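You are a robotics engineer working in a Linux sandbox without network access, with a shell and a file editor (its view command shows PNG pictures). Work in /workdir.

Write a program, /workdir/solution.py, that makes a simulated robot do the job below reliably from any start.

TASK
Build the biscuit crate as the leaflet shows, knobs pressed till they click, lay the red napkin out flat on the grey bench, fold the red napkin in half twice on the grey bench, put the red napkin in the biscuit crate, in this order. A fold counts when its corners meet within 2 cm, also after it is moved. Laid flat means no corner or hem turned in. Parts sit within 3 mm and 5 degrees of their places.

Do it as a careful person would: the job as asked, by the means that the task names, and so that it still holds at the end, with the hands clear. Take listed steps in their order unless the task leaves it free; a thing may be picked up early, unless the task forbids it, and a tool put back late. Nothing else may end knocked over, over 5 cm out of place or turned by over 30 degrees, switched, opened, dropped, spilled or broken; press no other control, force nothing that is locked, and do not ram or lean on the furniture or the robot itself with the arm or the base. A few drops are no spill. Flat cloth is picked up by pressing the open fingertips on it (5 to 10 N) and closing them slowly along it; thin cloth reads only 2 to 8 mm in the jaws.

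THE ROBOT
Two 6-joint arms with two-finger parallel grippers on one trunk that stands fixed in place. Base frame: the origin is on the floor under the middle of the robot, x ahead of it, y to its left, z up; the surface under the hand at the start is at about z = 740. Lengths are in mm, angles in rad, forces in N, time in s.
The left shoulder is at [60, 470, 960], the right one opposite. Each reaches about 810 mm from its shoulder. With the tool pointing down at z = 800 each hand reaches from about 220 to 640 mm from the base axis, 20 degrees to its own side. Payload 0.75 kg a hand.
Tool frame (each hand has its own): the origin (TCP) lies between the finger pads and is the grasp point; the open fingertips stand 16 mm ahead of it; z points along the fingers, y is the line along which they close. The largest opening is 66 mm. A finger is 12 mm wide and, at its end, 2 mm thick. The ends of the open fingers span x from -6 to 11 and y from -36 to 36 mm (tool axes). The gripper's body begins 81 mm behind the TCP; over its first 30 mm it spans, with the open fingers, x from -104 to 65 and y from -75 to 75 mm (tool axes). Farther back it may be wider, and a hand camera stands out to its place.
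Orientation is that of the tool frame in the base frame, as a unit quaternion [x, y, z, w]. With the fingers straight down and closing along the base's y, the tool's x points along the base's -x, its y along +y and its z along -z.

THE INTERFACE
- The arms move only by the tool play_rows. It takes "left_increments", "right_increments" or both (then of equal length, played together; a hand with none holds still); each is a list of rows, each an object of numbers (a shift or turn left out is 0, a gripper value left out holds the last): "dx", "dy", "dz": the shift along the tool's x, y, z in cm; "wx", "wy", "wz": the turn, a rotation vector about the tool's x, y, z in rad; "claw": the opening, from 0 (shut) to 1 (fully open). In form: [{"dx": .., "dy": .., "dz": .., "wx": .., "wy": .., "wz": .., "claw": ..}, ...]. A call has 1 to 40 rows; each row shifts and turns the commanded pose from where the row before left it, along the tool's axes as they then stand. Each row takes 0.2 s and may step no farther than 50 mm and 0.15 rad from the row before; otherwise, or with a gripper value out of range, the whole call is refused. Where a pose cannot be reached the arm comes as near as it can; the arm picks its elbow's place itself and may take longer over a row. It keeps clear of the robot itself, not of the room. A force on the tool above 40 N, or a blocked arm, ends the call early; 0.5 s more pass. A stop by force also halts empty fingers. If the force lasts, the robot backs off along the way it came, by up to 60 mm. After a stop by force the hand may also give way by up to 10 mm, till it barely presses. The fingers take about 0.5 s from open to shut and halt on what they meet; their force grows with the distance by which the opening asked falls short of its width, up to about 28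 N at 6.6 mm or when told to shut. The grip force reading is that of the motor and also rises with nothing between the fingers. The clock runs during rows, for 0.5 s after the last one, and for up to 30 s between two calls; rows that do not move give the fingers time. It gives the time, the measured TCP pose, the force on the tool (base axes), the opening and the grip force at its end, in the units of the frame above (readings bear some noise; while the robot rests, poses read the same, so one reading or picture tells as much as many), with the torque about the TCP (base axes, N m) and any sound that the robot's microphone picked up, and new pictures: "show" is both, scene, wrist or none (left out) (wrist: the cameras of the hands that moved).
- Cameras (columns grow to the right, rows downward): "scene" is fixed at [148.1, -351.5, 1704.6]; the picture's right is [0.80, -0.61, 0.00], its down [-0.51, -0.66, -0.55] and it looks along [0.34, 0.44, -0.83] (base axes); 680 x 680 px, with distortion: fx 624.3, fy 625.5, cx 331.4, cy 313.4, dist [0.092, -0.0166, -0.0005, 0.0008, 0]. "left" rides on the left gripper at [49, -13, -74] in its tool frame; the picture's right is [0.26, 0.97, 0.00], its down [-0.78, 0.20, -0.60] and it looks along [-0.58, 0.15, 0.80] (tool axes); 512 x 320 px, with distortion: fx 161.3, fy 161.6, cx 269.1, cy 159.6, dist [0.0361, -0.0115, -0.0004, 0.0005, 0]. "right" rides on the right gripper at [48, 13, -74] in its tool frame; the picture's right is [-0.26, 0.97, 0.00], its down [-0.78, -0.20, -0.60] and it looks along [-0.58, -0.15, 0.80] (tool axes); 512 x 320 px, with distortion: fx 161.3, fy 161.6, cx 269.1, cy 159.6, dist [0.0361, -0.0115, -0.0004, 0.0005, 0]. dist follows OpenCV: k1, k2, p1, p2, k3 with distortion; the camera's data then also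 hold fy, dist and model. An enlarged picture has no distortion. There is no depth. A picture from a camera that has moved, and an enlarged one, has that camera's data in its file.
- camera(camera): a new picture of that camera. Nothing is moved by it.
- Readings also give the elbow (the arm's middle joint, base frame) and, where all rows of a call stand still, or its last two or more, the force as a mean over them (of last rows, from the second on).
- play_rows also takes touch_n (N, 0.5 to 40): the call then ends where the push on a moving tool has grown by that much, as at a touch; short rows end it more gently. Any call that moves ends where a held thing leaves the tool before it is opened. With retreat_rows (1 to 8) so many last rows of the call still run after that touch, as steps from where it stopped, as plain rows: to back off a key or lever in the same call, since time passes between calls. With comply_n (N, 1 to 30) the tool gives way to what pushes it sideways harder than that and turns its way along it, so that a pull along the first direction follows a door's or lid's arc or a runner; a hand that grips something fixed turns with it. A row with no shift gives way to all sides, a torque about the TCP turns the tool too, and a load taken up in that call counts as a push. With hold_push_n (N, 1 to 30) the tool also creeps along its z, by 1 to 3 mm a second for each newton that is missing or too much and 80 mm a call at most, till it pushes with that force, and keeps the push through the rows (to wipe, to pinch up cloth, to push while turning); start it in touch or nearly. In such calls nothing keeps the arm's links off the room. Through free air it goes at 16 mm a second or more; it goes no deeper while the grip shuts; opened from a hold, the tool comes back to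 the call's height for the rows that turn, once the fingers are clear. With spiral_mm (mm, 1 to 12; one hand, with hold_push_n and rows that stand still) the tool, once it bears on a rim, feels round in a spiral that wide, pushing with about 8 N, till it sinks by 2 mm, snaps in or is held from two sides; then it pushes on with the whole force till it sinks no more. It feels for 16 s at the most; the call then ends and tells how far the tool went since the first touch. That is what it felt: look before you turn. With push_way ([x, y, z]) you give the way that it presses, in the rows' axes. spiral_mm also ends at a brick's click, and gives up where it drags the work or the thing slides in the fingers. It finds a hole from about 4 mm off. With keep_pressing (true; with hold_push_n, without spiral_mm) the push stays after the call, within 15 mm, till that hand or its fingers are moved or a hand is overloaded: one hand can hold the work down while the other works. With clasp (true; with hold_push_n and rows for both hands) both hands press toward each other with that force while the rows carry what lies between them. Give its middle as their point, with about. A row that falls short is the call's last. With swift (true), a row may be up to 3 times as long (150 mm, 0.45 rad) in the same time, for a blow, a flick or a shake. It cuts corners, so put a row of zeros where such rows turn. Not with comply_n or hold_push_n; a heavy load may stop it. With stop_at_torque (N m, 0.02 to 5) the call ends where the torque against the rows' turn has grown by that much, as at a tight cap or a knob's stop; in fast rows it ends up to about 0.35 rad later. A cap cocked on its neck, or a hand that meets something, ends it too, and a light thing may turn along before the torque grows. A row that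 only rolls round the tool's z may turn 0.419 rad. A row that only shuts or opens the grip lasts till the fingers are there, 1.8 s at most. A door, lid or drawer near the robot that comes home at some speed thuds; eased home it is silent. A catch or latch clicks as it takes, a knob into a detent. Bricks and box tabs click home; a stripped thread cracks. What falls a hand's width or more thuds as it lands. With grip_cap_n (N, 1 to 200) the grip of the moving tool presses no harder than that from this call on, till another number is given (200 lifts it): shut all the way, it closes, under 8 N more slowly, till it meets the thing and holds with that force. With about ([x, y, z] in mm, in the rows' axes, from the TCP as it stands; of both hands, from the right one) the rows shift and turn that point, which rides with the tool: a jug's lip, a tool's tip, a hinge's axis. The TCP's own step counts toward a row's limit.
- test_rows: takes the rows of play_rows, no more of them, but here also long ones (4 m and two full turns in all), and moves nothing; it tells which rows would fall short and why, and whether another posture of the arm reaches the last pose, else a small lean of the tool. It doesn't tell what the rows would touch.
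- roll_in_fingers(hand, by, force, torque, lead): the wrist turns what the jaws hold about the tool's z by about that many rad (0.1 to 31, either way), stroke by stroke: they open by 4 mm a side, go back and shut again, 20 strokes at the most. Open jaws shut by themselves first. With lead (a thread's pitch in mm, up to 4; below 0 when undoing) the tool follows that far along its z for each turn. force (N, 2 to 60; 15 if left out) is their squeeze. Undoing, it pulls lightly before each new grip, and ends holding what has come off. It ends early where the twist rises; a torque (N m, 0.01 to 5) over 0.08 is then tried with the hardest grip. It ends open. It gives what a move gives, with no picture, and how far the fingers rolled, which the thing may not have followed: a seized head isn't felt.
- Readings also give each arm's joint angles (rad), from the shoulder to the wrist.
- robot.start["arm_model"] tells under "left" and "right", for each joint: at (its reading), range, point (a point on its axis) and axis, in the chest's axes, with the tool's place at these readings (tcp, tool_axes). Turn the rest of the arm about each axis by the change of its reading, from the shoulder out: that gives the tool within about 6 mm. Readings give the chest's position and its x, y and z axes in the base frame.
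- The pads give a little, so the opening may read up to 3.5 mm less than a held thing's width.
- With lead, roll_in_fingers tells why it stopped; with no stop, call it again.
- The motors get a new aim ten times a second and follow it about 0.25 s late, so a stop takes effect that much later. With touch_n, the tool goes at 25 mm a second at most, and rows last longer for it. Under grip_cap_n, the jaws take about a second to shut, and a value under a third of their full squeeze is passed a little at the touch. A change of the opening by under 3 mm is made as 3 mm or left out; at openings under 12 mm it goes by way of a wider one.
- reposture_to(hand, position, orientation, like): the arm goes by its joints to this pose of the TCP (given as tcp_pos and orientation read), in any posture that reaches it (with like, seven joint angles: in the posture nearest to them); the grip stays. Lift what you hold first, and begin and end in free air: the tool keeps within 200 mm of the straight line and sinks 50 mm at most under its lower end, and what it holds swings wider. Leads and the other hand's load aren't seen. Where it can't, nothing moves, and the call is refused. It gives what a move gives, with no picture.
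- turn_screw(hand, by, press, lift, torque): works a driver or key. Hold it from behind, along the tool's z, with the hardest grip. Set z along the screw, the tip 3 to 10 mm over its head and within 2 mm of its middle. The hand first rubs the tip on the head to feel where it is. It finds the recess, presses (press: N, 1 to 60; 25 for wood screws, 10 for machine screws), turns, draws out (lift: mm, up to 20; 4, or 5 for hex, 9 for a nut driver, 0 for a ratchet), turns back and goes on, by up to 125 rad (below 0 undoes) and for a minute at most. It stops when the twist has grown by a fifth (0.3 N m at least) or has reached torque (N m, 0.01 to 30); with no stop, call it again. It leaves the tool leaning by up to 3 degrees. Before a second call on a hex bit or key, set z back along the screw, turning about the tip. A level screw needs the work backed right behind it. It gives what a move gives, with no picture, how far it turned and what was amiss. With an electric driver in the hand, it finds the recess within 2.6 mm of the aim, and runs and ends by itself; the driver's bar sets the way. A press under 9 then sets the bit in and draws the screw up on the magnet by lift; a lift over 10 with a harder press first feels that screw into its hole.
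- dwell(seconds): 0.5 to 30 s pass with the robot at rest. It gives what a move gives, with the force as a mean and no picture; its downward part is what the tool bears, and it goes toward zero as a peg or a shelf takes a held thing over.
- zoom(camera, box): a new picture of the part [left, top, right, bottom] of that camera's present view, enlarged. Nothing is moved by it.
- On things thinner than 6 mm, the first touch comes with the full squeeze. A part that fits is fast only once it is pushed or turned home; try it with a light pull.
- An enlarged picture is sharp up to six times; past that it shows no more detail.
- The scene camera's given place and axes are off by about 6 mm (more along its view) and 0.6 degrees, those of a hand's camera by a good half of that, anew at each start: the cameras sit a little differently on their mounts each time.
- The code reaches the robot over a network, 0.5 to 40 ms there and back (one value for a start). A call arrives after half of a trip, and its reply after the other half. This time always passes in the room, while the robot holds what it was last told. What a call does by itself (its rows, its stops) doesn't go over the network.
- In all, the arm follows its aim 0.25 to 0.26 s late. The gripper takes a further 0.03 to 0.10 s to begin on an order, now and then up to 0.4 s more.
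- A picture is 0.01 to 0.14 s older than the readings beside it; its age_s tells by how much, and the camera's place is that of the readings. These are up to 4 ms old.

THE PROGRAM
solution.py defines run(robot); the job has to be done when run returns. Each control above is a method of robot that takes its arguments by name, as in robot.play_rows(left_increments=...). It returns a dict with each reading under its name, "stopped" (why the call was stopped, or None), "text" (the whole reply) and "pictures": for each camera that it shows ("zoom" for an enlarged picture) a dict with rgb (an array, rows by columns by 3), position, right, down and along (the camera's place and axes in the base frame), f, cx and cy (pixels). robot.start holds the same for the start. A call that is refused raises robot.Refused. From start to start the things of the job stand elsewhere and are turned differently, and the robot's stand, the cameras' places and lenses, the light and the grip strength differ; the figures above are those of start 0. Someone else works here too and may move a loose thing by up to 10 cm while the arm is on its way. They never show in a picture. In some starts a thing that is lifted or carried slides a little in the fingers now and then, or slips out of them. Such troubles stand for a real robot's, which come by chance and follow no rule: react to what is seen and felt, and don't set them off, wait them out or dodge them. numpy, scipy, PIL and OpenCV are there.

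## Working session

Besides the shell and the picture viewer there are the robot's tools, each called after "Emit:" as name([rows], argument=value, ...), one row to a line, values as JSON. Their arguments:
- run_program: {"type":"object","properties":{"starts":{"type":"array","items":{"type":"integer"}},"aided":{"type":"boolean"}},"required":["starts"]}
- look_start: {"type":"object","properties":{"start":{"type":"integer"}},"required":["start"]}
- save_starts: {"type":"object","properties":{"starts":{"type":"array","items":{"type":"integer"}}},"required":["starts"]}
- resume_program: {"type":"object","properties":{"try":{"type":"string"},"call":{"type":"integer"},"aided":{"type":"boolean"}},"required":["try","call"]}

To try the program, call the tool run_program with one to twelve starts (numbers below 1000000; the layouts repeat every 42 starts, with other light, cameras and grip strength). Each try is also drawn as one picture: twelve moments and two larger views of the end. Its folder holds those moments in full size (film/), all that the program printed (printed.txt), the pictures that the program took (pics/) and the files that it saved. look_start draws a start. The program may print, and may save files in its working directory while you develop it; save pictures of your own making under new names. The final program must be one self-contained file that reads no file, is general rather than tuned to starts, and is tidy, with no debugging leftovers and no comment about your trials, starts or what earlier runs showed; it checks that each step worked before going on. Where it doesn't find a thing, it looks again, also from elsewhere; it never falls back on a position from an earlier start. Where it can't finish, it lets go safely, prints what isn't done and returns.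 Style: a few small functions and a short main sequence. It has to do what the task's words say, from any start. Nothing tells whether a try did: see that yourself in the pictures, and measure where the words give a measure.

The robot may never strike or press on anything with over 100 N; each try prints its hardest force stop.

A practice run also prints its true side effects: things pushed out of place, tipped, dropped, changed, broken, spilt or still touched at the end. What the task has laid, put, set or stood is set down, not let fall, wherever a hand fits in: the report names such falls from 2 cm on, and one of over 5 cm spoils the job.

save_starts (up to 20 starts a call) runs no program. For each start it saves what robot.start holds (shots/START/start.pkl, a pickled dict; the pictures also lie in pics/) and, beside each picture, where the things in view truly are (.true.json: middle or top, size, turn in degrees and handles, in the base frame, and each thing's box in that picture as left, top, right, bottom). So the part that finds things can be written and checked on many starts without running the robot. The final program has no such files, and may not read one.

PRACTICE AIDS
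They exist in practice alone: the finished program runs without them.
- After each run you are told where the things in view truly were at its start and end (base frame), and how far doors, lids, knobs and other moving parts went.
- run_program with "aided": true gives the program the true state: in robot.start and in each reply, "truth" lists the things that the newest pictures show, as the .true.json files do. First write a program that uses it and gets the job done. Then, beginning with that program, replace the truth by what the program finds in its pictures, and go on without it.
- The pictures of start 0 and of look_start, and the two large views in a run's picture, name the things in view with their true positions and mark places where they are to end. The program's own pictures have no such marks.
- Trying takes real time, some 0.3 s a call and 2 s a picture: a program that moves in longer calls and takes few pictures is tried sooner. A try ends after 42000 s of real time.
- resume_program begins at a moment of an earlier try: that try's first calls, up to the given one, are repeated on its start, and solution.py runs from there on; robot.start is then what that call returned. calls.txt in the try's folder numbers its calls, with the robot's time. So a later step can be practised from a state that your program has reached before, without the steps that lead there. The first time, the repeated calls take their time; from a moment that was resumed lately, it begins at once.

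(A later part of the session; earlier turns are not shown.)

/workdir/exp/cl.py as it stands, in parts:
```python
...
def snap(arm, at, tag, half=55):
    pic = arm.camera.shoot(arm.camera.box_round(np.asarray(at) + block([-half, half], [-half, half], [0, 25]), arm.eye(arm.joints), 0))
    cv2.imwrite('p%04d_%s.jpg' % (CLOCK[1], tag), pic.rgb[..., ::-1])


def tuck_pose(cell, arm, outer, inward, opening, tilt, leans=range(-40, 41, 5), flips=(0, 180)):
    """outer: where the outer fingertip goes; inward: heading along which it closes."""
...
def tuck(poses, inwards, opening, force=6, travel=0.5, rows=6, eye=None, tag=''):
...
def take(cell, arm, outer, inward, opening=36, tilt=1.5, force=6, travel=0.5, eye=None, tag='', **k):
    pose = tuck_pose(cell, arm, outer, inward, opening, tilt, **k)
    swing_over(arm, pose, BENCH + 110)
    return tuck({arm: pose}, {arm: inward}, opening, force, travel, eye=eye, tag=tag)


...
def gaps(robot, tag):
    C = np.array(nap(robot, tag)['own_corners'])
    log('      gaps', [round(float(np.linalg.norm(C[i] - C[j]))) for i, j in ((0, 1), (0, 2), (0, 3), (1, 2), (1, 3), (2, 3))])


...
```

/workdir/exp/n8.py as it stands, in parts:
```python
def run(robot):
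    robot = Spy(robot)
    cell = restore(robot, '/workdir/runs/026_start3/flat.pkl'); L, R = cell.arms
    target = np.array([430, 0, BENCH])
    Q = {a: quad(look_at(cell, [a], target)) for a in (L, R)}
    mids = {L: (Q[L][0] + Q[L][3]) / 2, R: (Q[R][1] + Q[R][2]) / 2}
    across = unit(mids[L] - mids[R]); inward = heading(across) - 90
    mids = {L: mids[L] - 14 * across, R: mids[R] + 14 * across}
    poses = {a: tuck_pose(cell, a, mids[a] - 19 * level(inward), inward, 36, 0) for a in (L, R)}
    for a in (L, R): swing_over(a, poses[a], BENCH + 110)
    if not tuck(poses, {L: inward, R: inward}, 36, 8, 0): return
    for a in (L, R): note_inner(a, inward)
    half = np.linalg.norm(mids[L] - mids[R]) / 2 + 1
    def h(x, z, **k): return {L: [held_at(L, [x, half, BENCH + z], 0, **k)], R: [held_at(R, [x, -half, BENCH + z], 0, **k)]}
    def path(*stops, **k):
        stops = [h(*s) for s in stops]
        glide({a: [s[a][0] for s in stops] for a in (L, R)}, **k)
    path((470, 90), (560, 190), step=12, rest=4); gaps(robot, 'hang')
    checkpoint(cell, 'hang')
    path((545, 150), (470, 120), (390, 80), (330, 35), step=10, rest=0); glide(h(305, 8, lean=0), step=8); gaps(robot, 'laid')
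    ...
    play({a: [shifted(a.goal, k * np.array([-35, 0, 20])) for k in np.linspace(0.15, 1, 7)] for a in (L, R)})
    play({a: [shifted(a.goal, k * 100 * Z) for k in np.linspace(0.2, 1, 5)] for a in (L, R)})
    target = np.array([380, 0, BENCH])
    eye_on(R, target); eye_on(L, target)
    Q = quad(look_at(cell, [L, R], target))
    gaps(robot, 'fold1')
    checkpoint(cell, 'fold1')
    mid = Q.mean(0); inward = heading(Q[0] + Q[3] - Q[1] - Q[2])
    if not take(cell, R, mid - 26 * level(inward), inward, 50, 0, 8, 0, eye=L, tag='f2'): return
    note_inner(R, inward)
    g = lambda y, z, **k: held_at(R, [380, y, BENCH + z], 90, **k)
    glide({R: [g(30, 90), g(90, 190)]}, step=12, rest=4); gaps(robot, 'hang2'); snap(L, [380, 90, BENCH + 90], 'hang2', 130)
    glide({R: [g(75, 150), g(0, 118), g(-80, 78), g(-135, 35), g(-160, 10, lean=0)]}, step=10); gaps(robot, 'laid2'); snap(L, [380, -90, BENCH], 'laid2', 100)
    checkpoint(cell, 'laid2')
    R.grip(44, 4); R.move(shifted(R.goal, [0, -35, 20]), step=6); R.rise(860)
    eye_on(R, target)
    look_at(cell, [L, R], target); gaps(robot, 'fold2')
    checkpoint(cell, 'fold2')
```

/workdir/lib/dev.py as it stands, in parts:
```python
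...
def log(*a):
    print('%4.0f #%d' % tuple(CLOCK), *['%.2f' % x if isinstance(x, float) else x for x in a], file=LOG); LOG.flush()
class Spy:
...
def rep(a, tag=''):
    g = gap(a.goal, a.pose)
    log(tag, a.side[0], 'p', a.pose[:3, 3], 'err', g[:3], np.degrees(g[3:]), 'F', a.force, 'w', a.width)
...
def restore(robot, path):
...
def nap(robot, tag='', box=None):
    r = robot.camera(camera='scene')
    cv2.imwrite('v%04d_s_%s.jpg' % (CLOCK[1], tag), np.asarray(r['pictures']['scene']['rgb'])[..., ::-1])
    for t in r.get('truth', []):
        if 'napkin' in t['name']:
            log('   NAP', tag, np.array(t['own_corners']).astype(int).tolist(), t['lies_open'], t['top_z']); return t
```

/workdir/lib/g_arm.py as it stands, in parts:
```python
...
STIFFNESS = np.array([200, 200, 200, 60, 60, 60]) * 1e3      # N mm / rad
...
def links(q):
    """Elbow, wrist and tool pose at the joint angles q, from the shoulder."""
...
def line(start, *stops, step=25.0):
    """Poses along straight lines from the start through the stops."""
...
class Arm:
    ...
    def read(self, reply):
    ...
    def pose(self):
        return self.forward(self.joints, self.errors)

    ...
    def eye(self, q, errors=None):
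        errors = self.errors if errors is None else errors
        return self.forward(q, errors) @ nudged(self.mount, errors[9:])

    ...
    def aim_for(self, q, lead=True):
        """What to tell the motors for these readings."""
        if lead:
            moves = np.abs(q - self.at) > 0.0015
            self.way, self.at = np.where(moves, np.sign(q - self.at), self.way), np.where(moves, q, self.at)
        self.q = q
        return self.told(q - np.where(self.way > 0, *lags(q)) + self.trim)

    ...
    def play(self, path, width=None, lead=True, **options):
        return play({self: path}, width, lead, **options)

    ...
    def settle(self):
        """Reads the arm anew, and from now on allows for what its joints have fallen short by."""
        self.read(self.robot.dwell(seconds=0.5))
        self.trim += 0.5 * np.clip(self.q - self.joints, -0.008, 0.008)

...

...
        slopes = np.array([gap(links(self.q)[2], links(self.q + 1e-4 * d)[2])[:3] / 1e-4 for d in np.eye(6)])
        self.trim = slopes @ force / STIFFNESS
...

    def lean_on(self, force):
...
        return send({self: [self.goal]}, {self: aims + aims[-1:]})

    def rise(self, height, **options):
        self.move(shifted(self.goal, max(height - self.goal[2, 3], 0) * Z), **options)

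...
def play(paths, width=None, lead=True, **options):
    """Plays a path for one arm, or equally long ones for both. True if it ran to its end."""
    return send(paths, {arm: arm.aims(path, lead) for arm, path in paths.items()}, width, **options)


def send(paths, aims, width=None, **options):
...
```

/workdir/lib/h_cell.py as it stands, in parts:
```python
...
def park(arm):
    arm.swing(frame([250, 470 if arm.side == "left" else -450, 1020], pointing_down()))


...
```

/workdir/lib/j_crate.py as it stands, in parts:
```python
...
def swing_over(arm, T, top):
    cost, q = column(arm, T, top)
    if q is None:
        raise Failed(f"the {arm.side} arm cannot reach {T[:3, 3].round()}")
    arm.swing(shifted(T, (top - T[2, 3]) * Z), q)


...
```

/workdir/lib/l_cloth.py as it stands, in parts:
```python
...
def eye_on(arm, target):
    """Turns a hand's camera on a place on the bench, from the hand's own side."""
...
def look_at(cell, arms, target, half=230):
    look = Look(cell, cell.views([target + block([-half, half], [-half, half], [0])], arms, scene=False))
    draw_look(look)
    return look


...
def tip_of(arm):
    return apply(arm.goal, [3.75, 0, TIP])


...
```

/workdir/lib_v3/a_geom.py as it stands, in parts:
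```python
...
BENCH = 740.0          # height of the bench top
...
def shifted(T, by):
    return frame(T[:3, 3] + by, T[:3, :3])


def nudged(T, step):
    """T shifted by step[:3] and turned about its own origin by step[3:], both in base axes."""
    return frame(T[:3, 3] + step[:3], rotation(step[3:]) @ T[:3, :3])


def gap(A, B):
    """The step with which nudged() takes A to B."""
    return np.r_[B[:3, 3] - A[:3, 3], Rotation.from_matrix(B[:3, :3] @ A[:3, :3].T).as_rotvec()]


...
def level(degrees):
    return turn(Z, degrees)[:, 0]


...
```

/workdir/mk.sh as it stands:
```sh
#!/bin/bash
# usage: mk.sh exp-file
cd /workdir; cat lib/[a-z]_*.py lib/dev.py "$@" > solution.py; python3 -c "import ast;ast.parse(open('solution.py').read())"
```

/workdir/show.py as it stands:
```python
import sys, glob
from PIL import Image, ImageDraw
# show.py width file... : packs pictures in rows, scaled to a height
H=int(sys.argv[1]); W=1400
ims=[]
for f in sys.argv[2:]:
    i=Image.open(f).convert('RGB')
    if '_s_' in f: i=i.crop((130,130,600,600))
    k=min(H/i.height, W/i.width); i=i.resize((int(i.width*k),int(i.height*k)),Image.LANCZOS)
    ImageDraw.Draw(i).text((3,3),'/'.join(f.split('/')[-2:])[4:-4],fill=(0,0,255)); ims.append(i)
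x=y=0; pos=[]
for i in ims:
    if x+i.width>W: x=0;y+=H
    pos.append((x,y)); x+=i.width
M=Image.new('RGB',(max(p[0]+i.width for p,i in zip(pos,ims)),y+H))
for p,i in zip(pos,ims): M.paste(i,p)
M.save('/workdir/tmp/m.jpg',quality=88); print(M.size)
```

```bash
cd /workdir; d=$(ls -d runs/* | tail -1); cat $d/log.txt; cat $d/printed.txt | tail; python3 show.py 250 $(ls $d/[pv]0*.jpg | sort -t/ -k3.2 | tail -n +3)
```

```text
   0 #342   quad [ 595.1  193.2  598.7 -138.6  295.3 -157.9  257.4  164. ] [331.8 304.  324.1 338.9]
   0 #343   quad [ 579.7  178.4  603.8 -137.7  281.5 -162.6  267.6  165.4] [317.  323.3 328.3 312.3]
   0 #343 tuck left 0.09 [408.  163.7 741. ] 2.85 [ 0.  0. -1.] [-0.  1.  0.]
   0 #343 tuck right 0.09 [ 423.  -137.1  741. ] 2.85 [ 0.  0. -1.] [ 0. -1.  0.]
 524 #349  touch l p [428.3 161.2 756.3] err [1.1 0.3 3.3] [-0.1 -0.  -0.1] F [-1.9  1.2 10.5] w 35.70
 526 #351  press l p [428.1 161.4 756.3] err [0.9 0.5 0. ] [-0.1 -0.  -0.1] F [ 3.6 -2.2 16.3] w 35.50
 526 #351  touch r p [ 441.  -133.4  755.8] err [-0.7 -1.   2.8] [-0.2  0.2  0.3] F [-8.2 -7.7  9. ] w 35.90
 529 #353  press r p [ 442.2 -132.9  755.8] err [ 0.4 -0.5  0. ] [ 0.  -0.1  0.2] F [ 3.8  3.5 16.8] w 36.00
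 531 #354    STOP play_rows stopped in row 3 (left hand): the held thing left the tool; the commanded pose is now the measured one
 538 #357  shut l p [427.6 160.3 756.5] err [-0.6 -0.8  0.3] [-0.   0.  -0.2] F [ 1.6 -2.  19.1] w 0.00
 538 #357  shut r p [ 441.8 -133.3  755.7] err [ 0.1 -0.3 -0.3] [-0.1 -0.1  0. ] F [ 0.6  1.9 18.3] w 1.90
 544 #360  up l p [426.1 162.  772.6] err [-2.1  0.9 -3.6] [ 0.4  0.4 -0.2] F [ 7.4 -7.2 -6. ] w 0.00
 544 #360  up r p [ 441.4 -134.4  772. ] err [-0.3 -1.3 -4. ] [-0.7  0.4  0. ] F [-1.6 -0.8 -5.7] w 1.90Traceback (most recent call last):
  File "/workdir/show.py", line 15, in <module>
    M=Image.new('RGB',(max(p[0]+i.width for p,i in zip(pos,ims)),y+H))
                       ~~~^^^^^^^^^^^^^^^^^^^^^^^^^^^^^^^^^^^^^^
ValueError: max() iterable argument is empty
```

View /workdir/tmp/m.jpg

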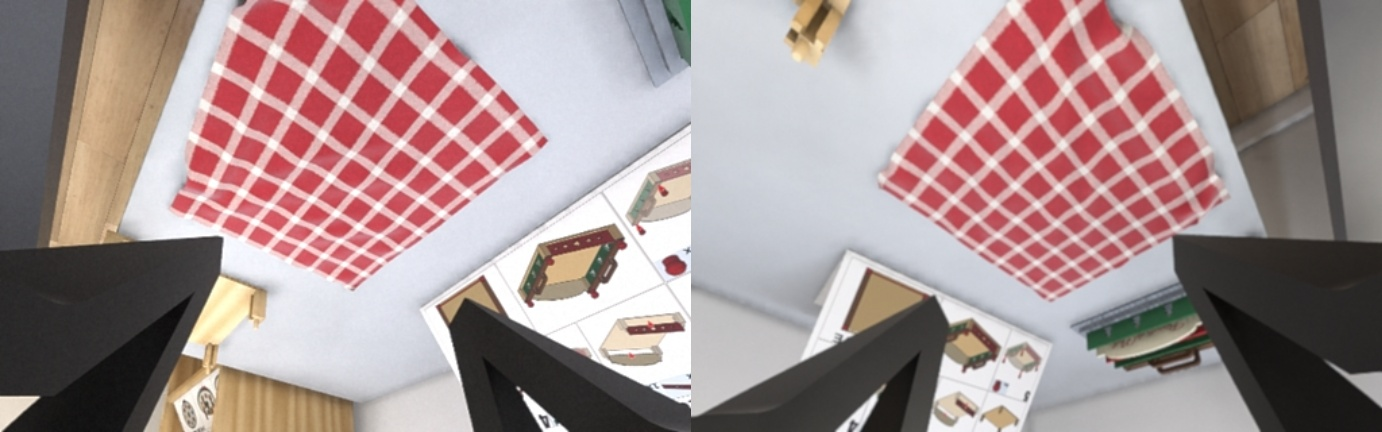

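```bash
cd /workdir; python3 - <<'EOF'
s=open('lib/g_arm.py').read()
old=s[s.index("    def lean_on(self, force):"):s.index("    def rise(")]
new='''    def leaning(self, force):
        """The aim at which the tool, which rests on something, pushes on it with this force."""
        slopes = np.array([gap(links(self.q)[2], links(self.q + 1e-4 * d)[2])[:3] / 1e-4 for d in np.eye(6)])
        self.trim = slopes @ force / STIFFNESS
        return self.aim_for(self.q, False)

    def lean_on(self, force):
        aims = [self.aim] + line(self.aim, self.leaning(force), step=2.5)
        return send({self: [self.goal]}, {self: aims + aims[-1:]})

'''
s=s.replace(old,new)
open('lib/g_arm.py','w').write(s)
EOF
cat >> exp/cl.py <<'EOF'


def between(A, B, count):
    return [nudged(A, gap(A, B) * (i + 1) / count) for i in range(count)]


def bear(arms, force):
    """Has the tools, which rest on the bench, press on it with this force."""
    aims = {}
    for arm in arms:
        start = arm.aim
        goal = shifted(arm.goal, (arm.pose[2, 3] - arm.goal[2, 3]) * Z)
        arm.aims([goal], False); arm.goal = goal
        aims[arm] = [start] + between(start, arm.leaning(-force * Z), 5)
    send({arm: [arm.goal] for arm in arms}, {arm: a + a[-1:] for arm, a in aims.items()})


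def touch_down(poses, width, force):
    play({a: between(a.goal, shifted(T, 12 * Z), 6) + [shifted(T, 12 * Z)] for a, T in poses.items()}, width)
    for a in poses: a.settle()
    play({a: [shifted(T, h * Z) for h in (9, 6, 3, 0, -3, -5, -5)] for a, T in poses.items()})
    bear(poses, force)


def lift_off(arms, heights=(4, 9, 15, 22, 22), width=None):
    for a in arms: a.trim = np.zeros(6)
    return play({a: [shifted(a.goal, h * Z) for h in heights] for a in arms}, width)


def pinch2(poses, opening, force=6, rows=1, **options):
    touch_down(poses, opening, force)
    for a in poses: rep(a, ' press')
    for _ in range(3):
        if play({a: [a.goal] * (rows + 1) for a in poses}, np.r_[opening * (1 - np.linspace(1 / rows, 1, rows)), 0], lead=False, **options): break
        bear(poses, force); rows = 1
    w = [a.width for a in poses]
    lift_off(poses, width=0)
    log('PINCH', opening, force, options, w, [a.width for a in poses])
    return all(a.width > 0.5 for a in poses)


def spread(inwards, opening, force=3, travel=0.5):
    poses = {a: shifted(a.goal, (BENCH + 1 - tip_of(a)[2]) * Z) for a in inwards}
    touch_down(poses, 0, force)
    ks = np.r_[np.linspace(0.2, 1, 5), 1]
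    play({a: [shifted(a.goal, -k * travel * opening * level(i)) for k in ks] for a, i in inwards.items()}, opening * ks, lead=False)
    lift_off(inwards, (4, 10, 20, 35, 50))
EOF
cat > exp/n9.py <<'EOF'


def run(robot):
    robot = Spy(robot)
    cell = restore(robot, '/workdir/runs/026_start3/flat.pkl'); L, R = cell.arms
    tests = [(36, 6, 200), (36, 6, 40), (50, 6, 200), (26, 6, 40), (36, 3, 40), (36, 10, 40), (26, 6, 200), (20, 6, 40), (36, 3, 200), (50, 6, 40), (30, 8, 40), (30, 8, 200)]
    for n, (opening, force, cap) in enumerate(tests):
        x = 350 + 40 * (n % 4); y = 135 - 12 * (n // 4)
        poses = {a: tuck_pose(cell, a, np.array([x - opening / 2, 12 + s * y, 0]), 0, opening, 0) for a, s in ((L, 1), (R, -1))}
        if n == 0:
            for a in (L, R): swing_over(a, poses[a], BENCH + 110)
        else:
            play({a: between(a.goal, shifted(poses[a], 50 * Z), 5) for a in (L, R)})
        pinch2(poses, opening, force, grip_cap_n=cap)
        spread({L: 0, R: 0}, opening, travel=0)
        if n % 4 == 3: nap(robot, 'n%d' % n)
    target = np.array([430, 0, BENCH])
    for a in (L, R): a.rise(860); eye_on(a, target)
    look_at(cell, [L, R], target)
EOF
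./mk.sh exp/cl.py exp/n9.py
```

```text
(no output)
```

Emit:
resume_program(try="026_start3", call=341, aided=true)

```text
start 3: the program ran to its end; ended at 845 s after 192 calls; force stops 0; side effects: none; picture: runs/028_start3/film.png
truly, at the start (base frame, mm): crate base middle [493.0, 64.0, 779.0], turned -78.0 degrees; green fir side middle [475.0, 405.0, 773.0], turned 0.0 degrees; red star side middle [475.0, 370.0, 773.0], turned 0.0 degrees; cream arched side middle [475.0, 335.0, 784.0], turned 0.0 degrees; green fir side middle [475.0, 300.0, 773.0], turned 0.0 degrees; handle rail middle [475.0, 486.0, 781.0], turned 0.0 degrees; handle rail middle [475.0, 443.0, 781.0], turned 0.0 degrees; red corner knob middle [303.0, 489.0, 759.0], turned -78.0 degrees; red corner knob middle [277.0, 421.0, 752.0], turned 149.0 degrees; red corner knob middle [320.0, 347.0, 759.0], turned -102.0 degrees; red corner knob middle [268.0, 248.0, 750.0], turned -119.0 degrees; red napkin middle [428.0, -245.0, 756.0], its own corners [[388.0, -284.0, 741.0], [329.0, -239.0, 754.0], [415.0, -145.0, 741.0], [532.0, -329.0, 741.0]], 35% lying open; grey bench top [645.0, 30.0, 740.0], turned 90.0 degrees; biscuit crate top [493.0, 64.0, 749.0], turned -78.0 degrees; crate parts board middle [450.0, 390.0, 750.0], turned -90.0 degrees
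truly, at the end (base frame, mm): crate base middle [366.0, -367.0, 779.0], turned -87.0 degrees; green fir side middle [475.0, 405.0, 773.0], turned 0.0 degrees; red star side middle [475.0, 370.0, 773.0], turned 0.0 degrees; cream arched side middle [475.0, 335.0, 784.0], turned 0.0 degrees; green fir side middle [475.0, 300.0, 773.0], turned 0.0 degrees; handle rail middle [475.0, 486.0, 781.0], turned 0.0 degrees; handle rail middle [475.0, 443.0, 781.0], turned 0.0 degrees; red corner knob middle [303.0, 489.0, 759.0], turned -78.0 degrees; red corner knob middle [277.0, 421.0, 752.0], turned 149.0 degrees; red corner knob middle [320.0, 347.0, 759.0], turned -102.0 degrees; red corner knob middle [268.0, 248.0, 750.0], turned -119.0 degrees; red napkin middle [428.0, 21.0, 744.0], its own corners [[503.0, 218.0, 742.0], [583.0, -88.0, 751.0], [337.0, -175.0, 741.0], [281.0, 145.0, 741.0]], 75% lying open; grey bench top [645.0, 30.0, 740.0], turned 90.0 degrees; crate parts board middle [450.0, 390.0, 750.0], turned -90.0 degrees
```

```bash
cd /workdir; d=$(ls -d runs/* | tail -1); grep -v " tuck " $d/log.txt; cat $d/printed.txt | tail; python3 show.py 300 $(ls $d/[pv]0*.jpg | sort -t/ -k3.2 | tail -n 1)
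```

```text
 523 #348  press l p [351.3 143.4 757.4] err [ 0.3  0.2 -0. ] [-0.1  0.   0. ] F [-2.4  1.2 14.8] w 35.90
 523 #348  press r p [ 351.9 -119.5  755.9] err [ 0.9 -0.2 -0.1] [ 0.  -0.3  0. ] F [-3.2 -1.8 10.2] w 35.90
 530 #350    STOP play_rows stopped in row 3 (left hand): the held thing left the tool; the commanded pose is now the measured one
 530 #350 PINCH 36 6 {'grip_cap_n': 200} [7.6, 2.9] [0.0, 1.8]
 551 #363  press l p [391.5 143.7 756.8] err [0.5 0.5 0. ] [-0.1 -0.2  0.1] F [ 1.3 -2.9 18.4] w 36.00
 551 #363  press r p [ 390.6 -119.5  755.5] err [-0.4 -0.3 -0.2] [ 0.1 -0.   0.1] F [ 4.6  4.7 18.1] w 35.50
 554 #365 PINCH 36 6 {'grip_cap_n': 40} [1.9, 1.9] [1.8, 1.8]
 574 #378  press l p [431.3 143.9 756.7] err [0.3 0.6 0. ] [ 0.  -0.1 -0.1] F [ 0.   0.3 17.9] w 50.20
 574 #378  press r p [ 431.2 -120.4  755.6] err [ 0.2 -1.2 -0.1] [-0.2 -0.1  0.1] F [-8.3 -5.4 15.9] w 50.10
 582 #380 PINCH 50 6 {'grip_cap_n': 200} [6.8, 3.4] [1.6, 2.2]
 603 #393  press l p [471.6 143.9 756.2] err [ 0.6  0.6 -0. ] [-0.  -0.1 -0. ] F [-7.6  5.6 15.1] w 25.30
 603 #393  press r p [ 471.7 -120.3  755.6] err [ 0.7 -1.1 -0.1] [ 0.  -0.2  0.1] F [-0.2 -1.6 16. ] w 25.60
 610 #395    STOP play_rows stopped in row 5 (right hand): the held thing left the tool; the commanded pose is now the measured one
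 610 #395 PINCH 26 6 {'grip_cap_n': 40} [0.0, 1.3] [0.0, 0.0]
 621 #403    NAP n3 [[508, 217, 748], [577, -96, 751], [314, -173, 741], [251, 145, 741]] 0.83 759.00
 630 #409  press l p [350.7 130.3 757.4] err [-0.3 -0.9  0. ] [-0.4 -0.   0.2] F [ 1.9 -2.2 16.4] w 36.30
 630 #409  press r p [ 350.5 -106.2  755.6] err [-0.5  1.1  0. ] [ 0.1 -0.1 -0.4] F [ 0.  -0.7 13.5] w 35.50
 638 #411 PINCH 36 3 {'grip_cap_n': 40} [3.4, 3.0] [2.2, 1.9]
 663 #424  press l p [391.7 130.4 757.4] err [ 0.7 -0.8  0. ] [-0.2 -0.2 -0.1] F [ 1.4 -1.7 20. ] w 35.20
 663 #424  press r p [ 391.5 -107.8  755.8] err [ 0.5 -0.6 -0.1] [ 0.  -0.  -0.1] F [-2.2 -1.1 18.7] w 36.30
 671 #426    STOP play_rows stopped in row 5 (left hand): the held thing left the tool; the commanded pose is now the measured one
 671 #426 PINCH 36 10 {'grip_cap_n': 40} [4.8, 3.1] [0.0, 2.1]
 693 #439  press l p [432.5 131.4 756.8] err [1.5 0.1 0.1] [-0.3 -0.3 -0.2] F [-2.2  0.9 14.6] w 25.30
 693 #439  press r p [ 431.  -107.4  755.7] err [ 0.  -0.2 -0.1] [ 0.2 -0.2  0.1] F [ 2.8  2.1 16. ] w 25.90
 696 #441 PINCH 26 6 {'grip_cap_n': 200} [0.0, 2.2] [0.0, 2.2]
 716 #454  press l p [472.1 131.6 756.4] err [ 1.1  0.3 -0.1] [-0.  -0.2 -0.1] F [-7.5  6.2 15.7] w 19.30
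 716 #454  press r p [ 473.5 -105.5  755.6] err [ 2.5  1.7 -0.1] [ 0.5 -0.4  0.1] F [ 3.4  3.2 15.3] w 19.90
 724 #456    STOP play_rows stopped in row 4 (left hand): the held thing left the tool; the commanded pose is now the measured one
 724 #456 PINCH 20 6 {'grip_cap_n': 40} [2.7, 2.2] [0.4, 0.6]
 735 #464    NAP n7 [[515, 214, 750], [583, -100, 752], [328, -180, 741], [255, 139, 741]] 0.83 763.00
 744 #470  press l p [352.5 125.3 757.1] err [ 1.5  6.1 -0. ] [0.7 0.2 0.4] F [-5.  12.3 20.8] w 35.50
 744 #470  press r p [ 354.5 -100.1  758.2] err [ 3.5 -4.9  0.1] [ 0.2  0.2 -0.2] F [ -5.4 -15.6  11.3] w 36.30
 748 #472 PINCH 36 3 {'grip_cap_n': 200} [1.9, 0.0] [1.8, 0.0]
 768 #485  press l p [393.3 126.8 756.7] err [2.3 7.6 0.1] [0.6 0.5 0.6] F [-4.3 12.7 22.2] w 50.40
 768 #485  press r p [396.3 -99.4 757.2] err [ 5.3 -4.1 -0.8] [0.2 0.  0.2] F [ -1.  -10.3  15.3] w 49.90
 772 #487 PINCH 50 6 {'grip_cap_n': 40} [7.5, 1.8] [2.5, 1.8]
 793 #500  press l p [433.8 126.  756.7] err [2.8 6.8 0. ] [0.7 0.2 0.4] F [-1.2  7.8 22.2] w 30.10
 793 #500  press r p [436.5 -99.8 758.3] err [ 5.5 -4.5 -0.7] [ 0.3 -0.  -0. ] F [-0.9 -8.1 15.8] w 30.10
 797 #502 PINCH 30 8 {'grip_cap_n': 40} [1.9, 1.8] [1.9, 1.8]
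 817 #515  press l p [472.2 118.1 756.5] err [ 1.2 -1.2  0. ] [-0.2 -0.1 -0.2] F [ 3.9 -2.8 20.2] w 29.70
 817 #515  press r p [471.9 -95.7 756.3] err [ 0.9 -1.1 -0.2] [-0.  -0.   0.2] F [-3.1 -2.1 16.7] w 29.80
 825 #517 PINCH 30 8 {'grip_cap_n': 200} [3.1, 3.1] [1.6, 2.4]
 837 #525    NAP n11 [[503, 218, 742], [583, -88, 751], [337, -175, 741], [281, 145, 741]] 0.75 759.00
(900, 300)
```

View /workdir/tmp/m.jpg

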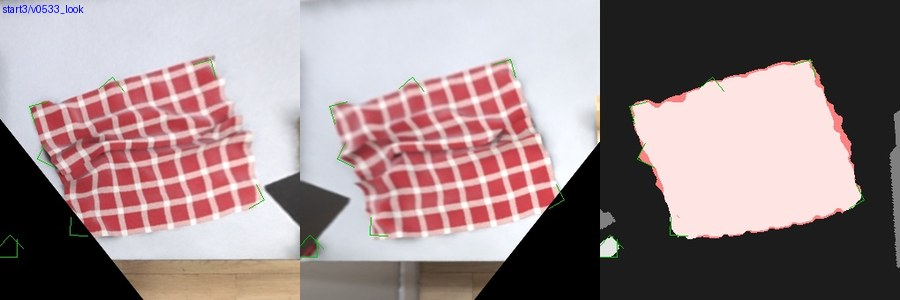

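```bash
cd /workdir; python3 - <<'EOF'
s=open('exp/n8.py').read()
s=s.replace("poses = {a: tuck_pose(cell, a, mids[a] - 19 * level(inward), inward, 36, 0) for a in (L, R)}","poses = {a: tuck_pose(cell, a, mids[a] - 27 * level(inward), inward, 52, 0, flips=[f]) for a, f in ((L, 180), (R, 0))}")
s=s.replace("    if not tuck(poses, {L: inward, R: inward}, 36, 8, 0): return\n","""    for _ in range(3):
        todo = {a: T for a, T in poses.items() if not 0.8 < a.width < 10}
        if not todo or pinch2(todo, 52, 2.5, grip_cap_n=40): break
    else: return
""")
s=s.replace("mids[L] - 14 * across","mids[L] - 18 * across").replace("mids[R] + 14 * across","mids[R] + 18 * across")
s=s.replace("    if not take(cell, R, mid - 26 * level(inward), inward, 50, 0, 8, 0, eye=L, tag='f2'): return\n","""    pose = tuck_pose(cell, R, mid - 31 * level(inward), inward, 60, 0); swing_over(R, pose, BENCH + 110)
    if not (pinch2({R: pose}, 60, 2.5, grip_cap_n=40) or pinch2({R: pose}, 60, 2.5, grip_cap_n=40)): return
    snap(L, tip_of(R), 'f2up', 130)
""")
open('exp/n8.py','w').write(s)
EOF
./mk.sh exp/cl.py exp/n8.py
```

```text
(no output)
```

Emit:
resume_program(try="026_start3", call=341, aided=true)

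```text
start 3: the program ran to its end; ended at 596 s after 48 calls; force stops 0; side effects: none; picture: runs/029_start3/film.png
truly, at the start (base frame, mm): crate base middle [493.0, 64.0, 779.0], turned -78.0 degrees; green fir side middle [475.0, 405.0, 773.0], turned 0.0 degrees; red star side middle [475.0, 370.0, 773.0], turned 0.0 degrees; cream arched side middle [475.0, 335.0, 784.0], turned 0.0 degrees; green fir side middle [475.0, 300.0, 773.0], turned 0.0 degrees; handle rail middle [475.0, 486.0, 781.0], turned 0.0 degrees; handle rail middle [475.0, 443.0, 781.0], turned 0.0 degrees; red corner knob middle [303.0, 489.0, 759.0], turned -78.0 degrees; red corner knob middle [277.0, 421.0, 752.0], turned 149.0 degrees; red corner knob middle [320.0, 347.0, 759.0], turned -102.0 degrees; red corner knob middle [268.0, 248.0, 750.0], turned -119.0 degrees; red napkin middle [428.0, -245.0, 756.0], its own corners [[388.0, -284.0, 741.0], [329.0, -239.0, 754.0], [415.0, -145.0, 741.0], [532.0, -329.0, 741.0]], 35% lying open; grey bench top [645.0, 30.0, 740.0], turned 90.0 degrees; biscuit crate top [493.0, 64.0, 749.0], turned -78.0 degrees; crate parts board middle [450.0, 390.0, 750.0], turned -90.0 degrees
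truly, at the end (base frame, mm): crate base middle [366.0, -367.0, 779.0], turned -87.0 degrees; green fir side middle [475.0, 405.0, 773.0], turned 0.0 degrees; red star side middle [475.0, 370.0, 773.0], turned 0.0 degrees; cream arched side middle [475.0, 335.0, 784.0], turned 0.0 degrees; green fir side middle [475.0, 300.0, 773.0], turned 0.0 degrees; handle rail middle [475.0, 486.0, 781.0], turned 0.0 degrees; handle rail middle [475.0, 443.0, 781.0], turned 0.0 degrees; red corner knob middle [303.0, 489.0, 759.0], turned -78.0 degrees; red corner knob middle [277.0, 421.0, 752.0], turned 149.0 degrees; red corner knob middle [320.0, 347.0, 759.0], turned -102.0 degrees; red napkin middle [385.0, -59.0, 751.0], its own corners [[442.0, -4.0, 741.0], [436.0, -34.0, 740.0], [395.0, -150.0, 741.0], [402.0, 107.0, 741.0]], 27% lying open; grey bench top [645.0, 30.0, 740.0], turned 90.0 degrees
```

```bash
cd /workdir; d=$(ls -d runs/* | tail -1); cat $d/log.txt; cat $d/printed.txt | tail; rm tmp/m.jpg; python3 show.py 250 $(ls $d/[pv]0*.jpg | sort -t/ -k3.2 | tail -n +3)
```

```text
   0 #342   quad [ 595.6  193.2  597.5 -139.8  295.3 -159.1  257.6  164.1] [333.1 302.9 325.4 339.2]
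   0 #343   quad [ 579.7  178.1  603.7 -137.8  282.7 -162.9  266.5  164.5] [316.8 322.  327.8 313.4]
   0 #343 tuck left 0.23 [400.6 159.3 741. ] 2.89 [ 0.  0. -1.] [ 0.1 -1.   0. ]
   0 #343 tuck right 0.22 [ 415.3 -133.7  741. ] 2.89 [ 0.  0. -1.] [-0.1  1.   0. ]
 526 #350  press l p [428.4 164.5 756.4] err [ 1.1  0.1 -0.1] [-0.2 -0.1  0.1] F [-0.4 -0.2 12.3] w 51.80
 526 #350  press r p [ 442.5 -136.6  755.8] err [ 0.  -0.5 -0.1] [ 0.1 -0.  -0. ] F [ 0.4  1.5 10.6] w 52.00
 533 #352 PINCH 52 2.50 {'grip_cap_n': 40} [2.4, 2.2] [2.2, 2.2]
 538 #354    NAP hang [[542, 172, 797], [578, -152, 792], [561, -162, 784], [547, 155, 790]] 0.11 948.00
 538 #354       gaps [326, 335, 19, 21, 309, 317]
 538 #354 CHECKPOINT hang
 547 #357    NAP laid [[434, 181, 742], [448, -144, 755], [447, -166, 741], [452, 164, 741]] 0.49 766.00
 547 #357       gaps [326, 347, 25, 26, 308, 330]
 559 #366   quad [ 452.9  179.6  458.1 -158.8  286.  -165.1  289.9  173.4] [338.5 172.3 338.5 163.1]
 559 #367    NAP fold1 [[435, 181, 742], [448, -143, 755], [447, -165, 741], [452, 163, 741]] 0.53 755.00
 559 #367       gaps [325, 346, 25, 26, 306, 328]
 559 #367 CHECKPOINT fold1
 559 #367 tuck right 0.54 [371.8 -23.7 741. ] 90.10 [ 0.2  0.  -1. ] [1.  0.  0.2]
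 568 #372  press r p [370.2   7.4 756.2] err [ 0.8  0.1 -0.3] [ 0.2 -0.3  0.3] F [ 3.7  7.3 10.7] w 60.10
 576 #374 PINCH 60 2.50 {'grip_cap_n': 40} [5.0] [1.6]
 580 #377    NAP hang2 [[435, 97, 774], [426, 67, 782], [387, -93, 742], [429, 189, 741]] 0.22 941.00
 580 #377       gaps [32, 199, 98, 169, 129, 285]
 588 #380    NAP laid2 [[442, -5, 741], [436, -35, 740], [395, -150, 741], [404, 106, 741]] 0.26 785.00
 588 #380       gaps [31, 152, 117, 122, 145, 256]
 588 #381 CHECKPOINT laid2
 596 #389    NAP fold2 [[442, -4, 741], [436, -34, 740], [395, -150, 741], [402, 107, 741]] 0.27 786.00
 596 #389       gaps [31, 153, 118, 123, 145, 257]
 596 #389 CHECKPOINT fold2
(1400, 1000)
```

View /workdir/tmp/m.jpg

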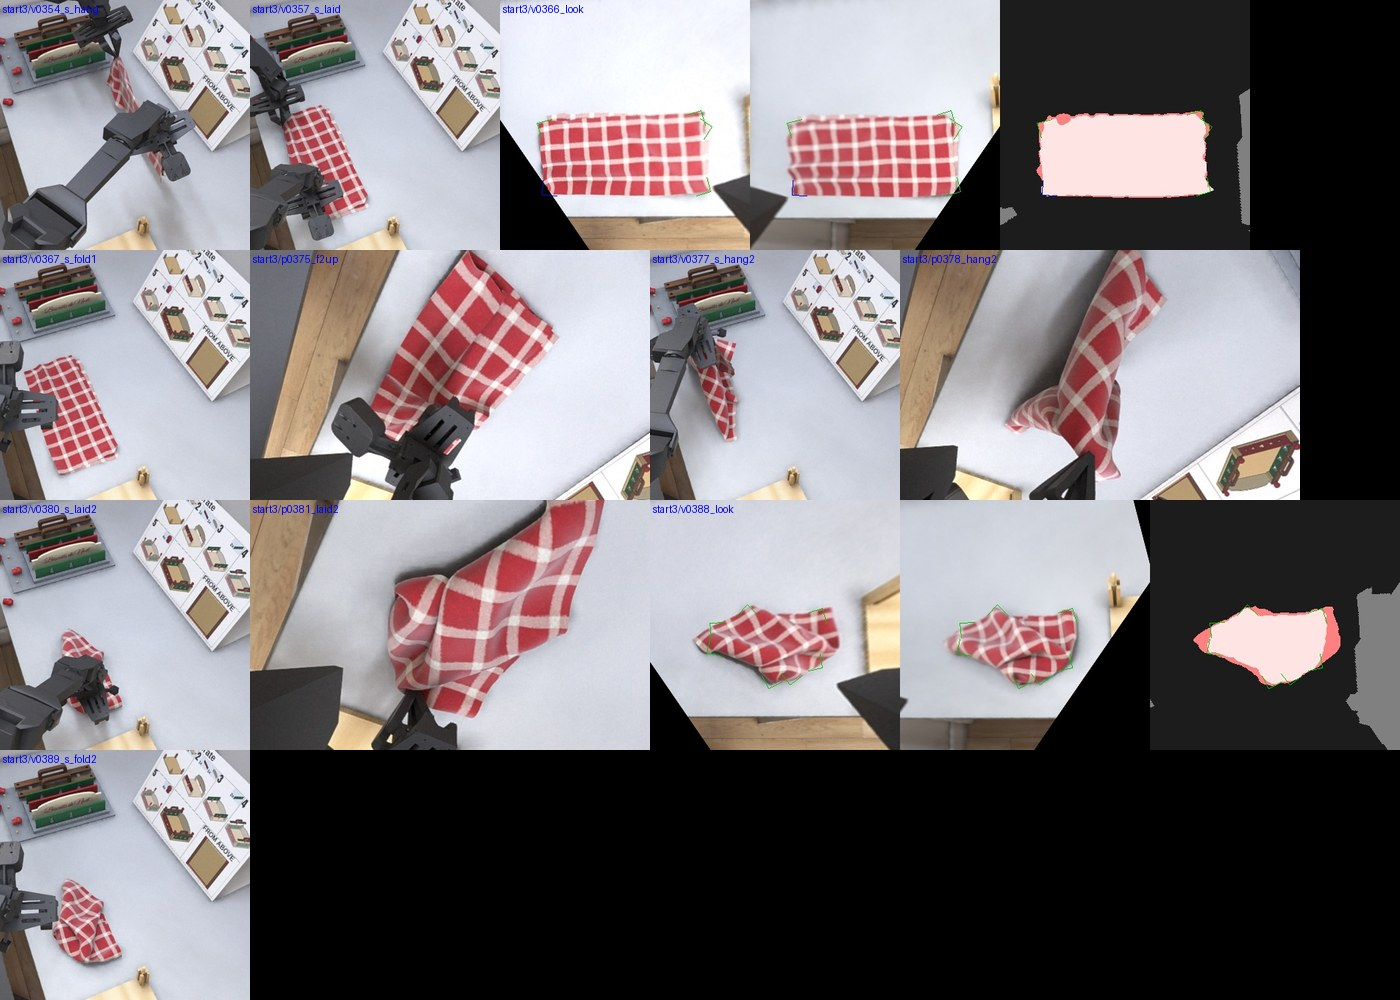

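```bash
cd /workdir; cat >> exp/cl.py <<'EOF'


def pinch3(poses, inwards, opening, force=3, travel=0.5, rows=10, eye=None, tag='', **options):
    touch_down(poses, opening, force)
    for a in poses: rep(a, ' press')
    if eye: [snap(a, tip_of(a), tag + 'press', 45) for a in poses]
    ks = np.r_[np.linspace(1 / rows, 1, rows), 1, 1]
    starts = {a: a.goal for a in poses}
    for _ in range(4):
        if play({a: [shifted(starts[a], k * travel * opening * level(inwards[a])) for k in ks] for a in poses}, opening * (1 - ks), lead=False, **options): break
        bear(poses, force); ks = ks[opening * (1 - ks) <= max(max(a.width for a in poses) - 3, 0)]
    w = [a.width for a in poses]
    lift_off(poses, (4, 9, 15, 22, 32, 45, 45), width=0)
    log('PINCH', tag, opening, force, options, w, [a.width for a in poses])
    if eye: [snap(a, tip_of(a) - 20 * Z, tag + 'up', 55) for a in poses]
    return all(a.width > 0.5 for a in poses)
EOF
cat > exp/n10.py <<'EOF'


def run(robot):
    robot = Spy(robot)
    cell = restore(robot, '/workdir/runs/029_start3/fold1.pkl'); L, R = cell.arms
    def test(tag, specs, opening, force, travel, cap):
        poses = {a: tuck_pose(cell, a, np.array([x, y, 0]), i, opening, tilt) for a, (x, y, i, tilt) in specs.items()}
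        for a in poses: swing_over(a, poses[a], BENCH + 110)
        inwards = {a: s[2] for a, s in specs.items()}
        pinch3(poses, inwards, opening, force, travel, eye=True, tag=tag, grip_cap_n=cap)
        nap(robot, tag)
        spread(inwards, opening, 1, travel)
        for a in poses: a.rise(860)
        gaps(robot, tag + 'after')
    test('scoopR', {R: (420, -174, 90, 2)}, 60, 4, 0.5, 200)
    test('bothL', {L: (420, 150, -90, 0)}, 56, 6, 0.5, 10)
    park(L)
    test('alongR', {R: (430, -50, 90, 0)}, 56, 6, 0, 10)
    test('scoopR2', {R: (320, -174, 90, 3.5)}, 60, 4, 0.5, 12)
EOF
./mk.sh exp/cl.py exp/n10.py
```

```text
(no output)
```

Emit:
resume_program(try="029_start3", call=367, aided=true)

```text
start 3: the program ran to its end; ended at 668 s after 75 calls; force stops 1, the hardest at 40 N; side effects: none; picture: runs/030_start3/film.png
truly, at the start (base frame, mm): crate base middle [493.0, 64.0, 779.0], turned -78.0 degrees; green fir side middle [475.0, 405.0, 773.0], turned 0.0 degrees; red star side middle [475.0, 370.0, 773.0], turned 0.0 degrees; cream arched side middle [475.0, 335.0, 784.0], turned 0.0 degrees; green fir side middle [475.0, 300.0, 773.0], turned 0.0 degrees; handle rail middle [475.0, 486.0, 781.0], turned 0.0 degrees; handle rail middle [475.0, 443.0, 781.0], turned 0.0 degrees; red corner knob middle [303.0, 489.0, 759.0], turned -78.0 degrees; red corner knob middle [277.0, 421.0, 752.0], turned 149.0 degrees; red corner knob middle [320.0, 347.0, 759.0], turned -102.0 degrees; red corner knob middle [268.0, 248.0, 750.0], turned -119.0 degrees; red napkin middle [428.0, -245.0, 756.0], its own corners [[388.0, -284.0, 741.0], [329.0, -239.0, 754.0], [415.0, -145.0, 741.0], [532.0, -329.0, 741.0]],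 35% lying open; grey bench top [645.0, 30.0, 740.0], turned 90.0 degrees; biscuit crate top [493.0, 64.0, 749.0], turned -78.0 degrees; crate parts board middle [450.0, 390.0, 750.0], turned -90.0 degrees
truly, at the end (base frame, mm): crate base middle [366.0, -367.0, 779.0], turned -87.0 degrees; green fir side middle [475.0, 405.0, 773.0], turned 0.0 degrees; red star side middle [475.0, 370.0, 773.0], turned 0.0 degrees; cream arched side middle [475.0, 335.0, 784.0], turned 0.0 degrees; green fir side middle [475.0, 300.0, 773.0], turned 0.0 degrees; handle rail middle [475.0, 486.0, 781.0], turned 0.0 degrees; handle rail middle [475.0, 443.0, 781.0], turned 0.0 degrees; red corner knob middle [303.0, 489.0, 759.0], turned -78.0 degrees; red corner knob middle [277.0, 421.0, 752.0], turned 149.0 degrees; red corner knob middle [320.0, 347.0, 759.0], turned -102.0 degrees; red corner knob middle [268.0, 248.0, 750.0], turned -119.0 degrees; red napkin middle [383.0, -12.0, 745.0], its own corners [[484.0, 100.0, 759.0], [432.0, -148.0, 752.0], [400.0, -192.0, 741.0], [470.0, 113.0, 754.0]], 44% lying open; grey bench top [645.0, 30.0, 740.0], turned 90.0 degrees; biscuit crate top [366.0, -367.0, 749.0], turned -87.0 degrees; crate parts board middle [450.0, 390.0, 750.0], turned -90.0 degrees
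```

```bash
cd /workdir; d=$(ls -d runs/* | tail -1); cat $d/log.txt; cat $d/printed.txt | tail; rm tmp/m.jpg; python3 show.py 260 $(ls $d/[pv]0*.jpg | sort -t/ -k3.2)
```

```text
   0 #367 tuck right 0.07 [ 420 -174    0] 90 [ 0.  0. -1.] [-1.  0.  0.]
 568 #372  press r p [ 424.1 -143.7  755.6] err [ 0.4 -0.1 -0.1] [ 0.  -0.2 -0.1] F [ 0.2 -0.1 11.6] w 59.80
 573 #375 PINCH scoopR 60 4 {'grip_cap_n': 200} [12.2] [11.8]
 573 #377    NAP scoopR [[441, 171, 742], [439, -106, 814], [440, -152, 741], [456, 154, 741]] 0.49 814.00
 584 #385    NAP scoopRafter [[449, 137, 743], [449, -163, 752], [443, -202, 743], [464, 118, 741]] 0.49 758.00
 584 #385       gaps [300, 339, 24, 40, 282, 321]
 584 #385 tuck left 0.07 [420 150   0] -90 [ 0.  0. -1.] [-1.  0.  0.]
 593 #390  press l p [424.8 120.3 757.1] err [ 1.  -0.7 -0.2] [-0.3 -0.3  0. ] F [ 4.5 -3.6 14.3] w 55.90
 598 #393 PINCH bothL 56 6 {'grip_cap_n': 10} [2.7] [2.2]
 598 #395    NAP bothL [[446, 99, 792], [451, -154, 752], [449, -199, 749], [460, 92, 802]] 0.45 808.00
 609 #403    NAP bothLafter [[465, 109, 760], [443, -133, 752], [438, -176, 748], [452, 134, 752]] 0.47 778.00
 609 #403       gaps [243, 287, 29, 43, 267, 310]
 611 #404 tuck right 0.87 [430 -50   0] 90 [ 0.3  0.  -1. ] [ 1.  -0.   0.3]
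 620 #409  press r p [427.4 -20.9 756.5] err [ 0.3  0.1 -0.2] [ 0.  -0.4  0.1] F [ 4.2  7.1 13.9] w 56.20
 627 #412 PINCH alongR 56 6 {'grip_cap_n': 10} [13.5] [13.0]
 627 #414    NAP alongR [[482, 110, 758], [464, -97, 752], [456, -153, 748], [468, 123, 753]] 0.45 803.00
 639 #422    NAP alongRafter [[487, 99, 758], [462, -119, 753], [449, -172, 749], [473, 113, 754]] 0.45 765.00
 639 #422       gaps [219, 274, 20, 55, 232, 286]
 639 #422 tuck right 0.08 [ 320 -174    0] 90 [ 0.   0.1 -1. ] [-1.  0.  0.]
 648 #427  press r p [ 323.9 -145.3  756.2] err [ 0.1 -1.3 -0.1] [-0.   0.1 -0.3] F [ 2.5  1.  16.4] w 60.00
 650 #429    STOP play_rows stopped in row 6 (right hand): the force on the tool passed its limit at 40 N (the readings are from after the stop); the commanded pose is now the me
 656 #432 PINCH scoopR2 60 4 {'grip_cap_n': 12} [13.0] [2.5]
 656 #434    NAP scoopR2 [[484, 100, 759], [432, -153, 753], [382, -178, 741], [470, 113, 754]] 0.42 812.00
 668 #442    NAP scoopR2after [[484, 100, 759], [432, -148, 752], [400, -192, 741], [470, 113, 754]] 0.44 769.00
 668 #442       gaps [253, 304, 20, 56, 264, 313]
(1352, 1040)
```

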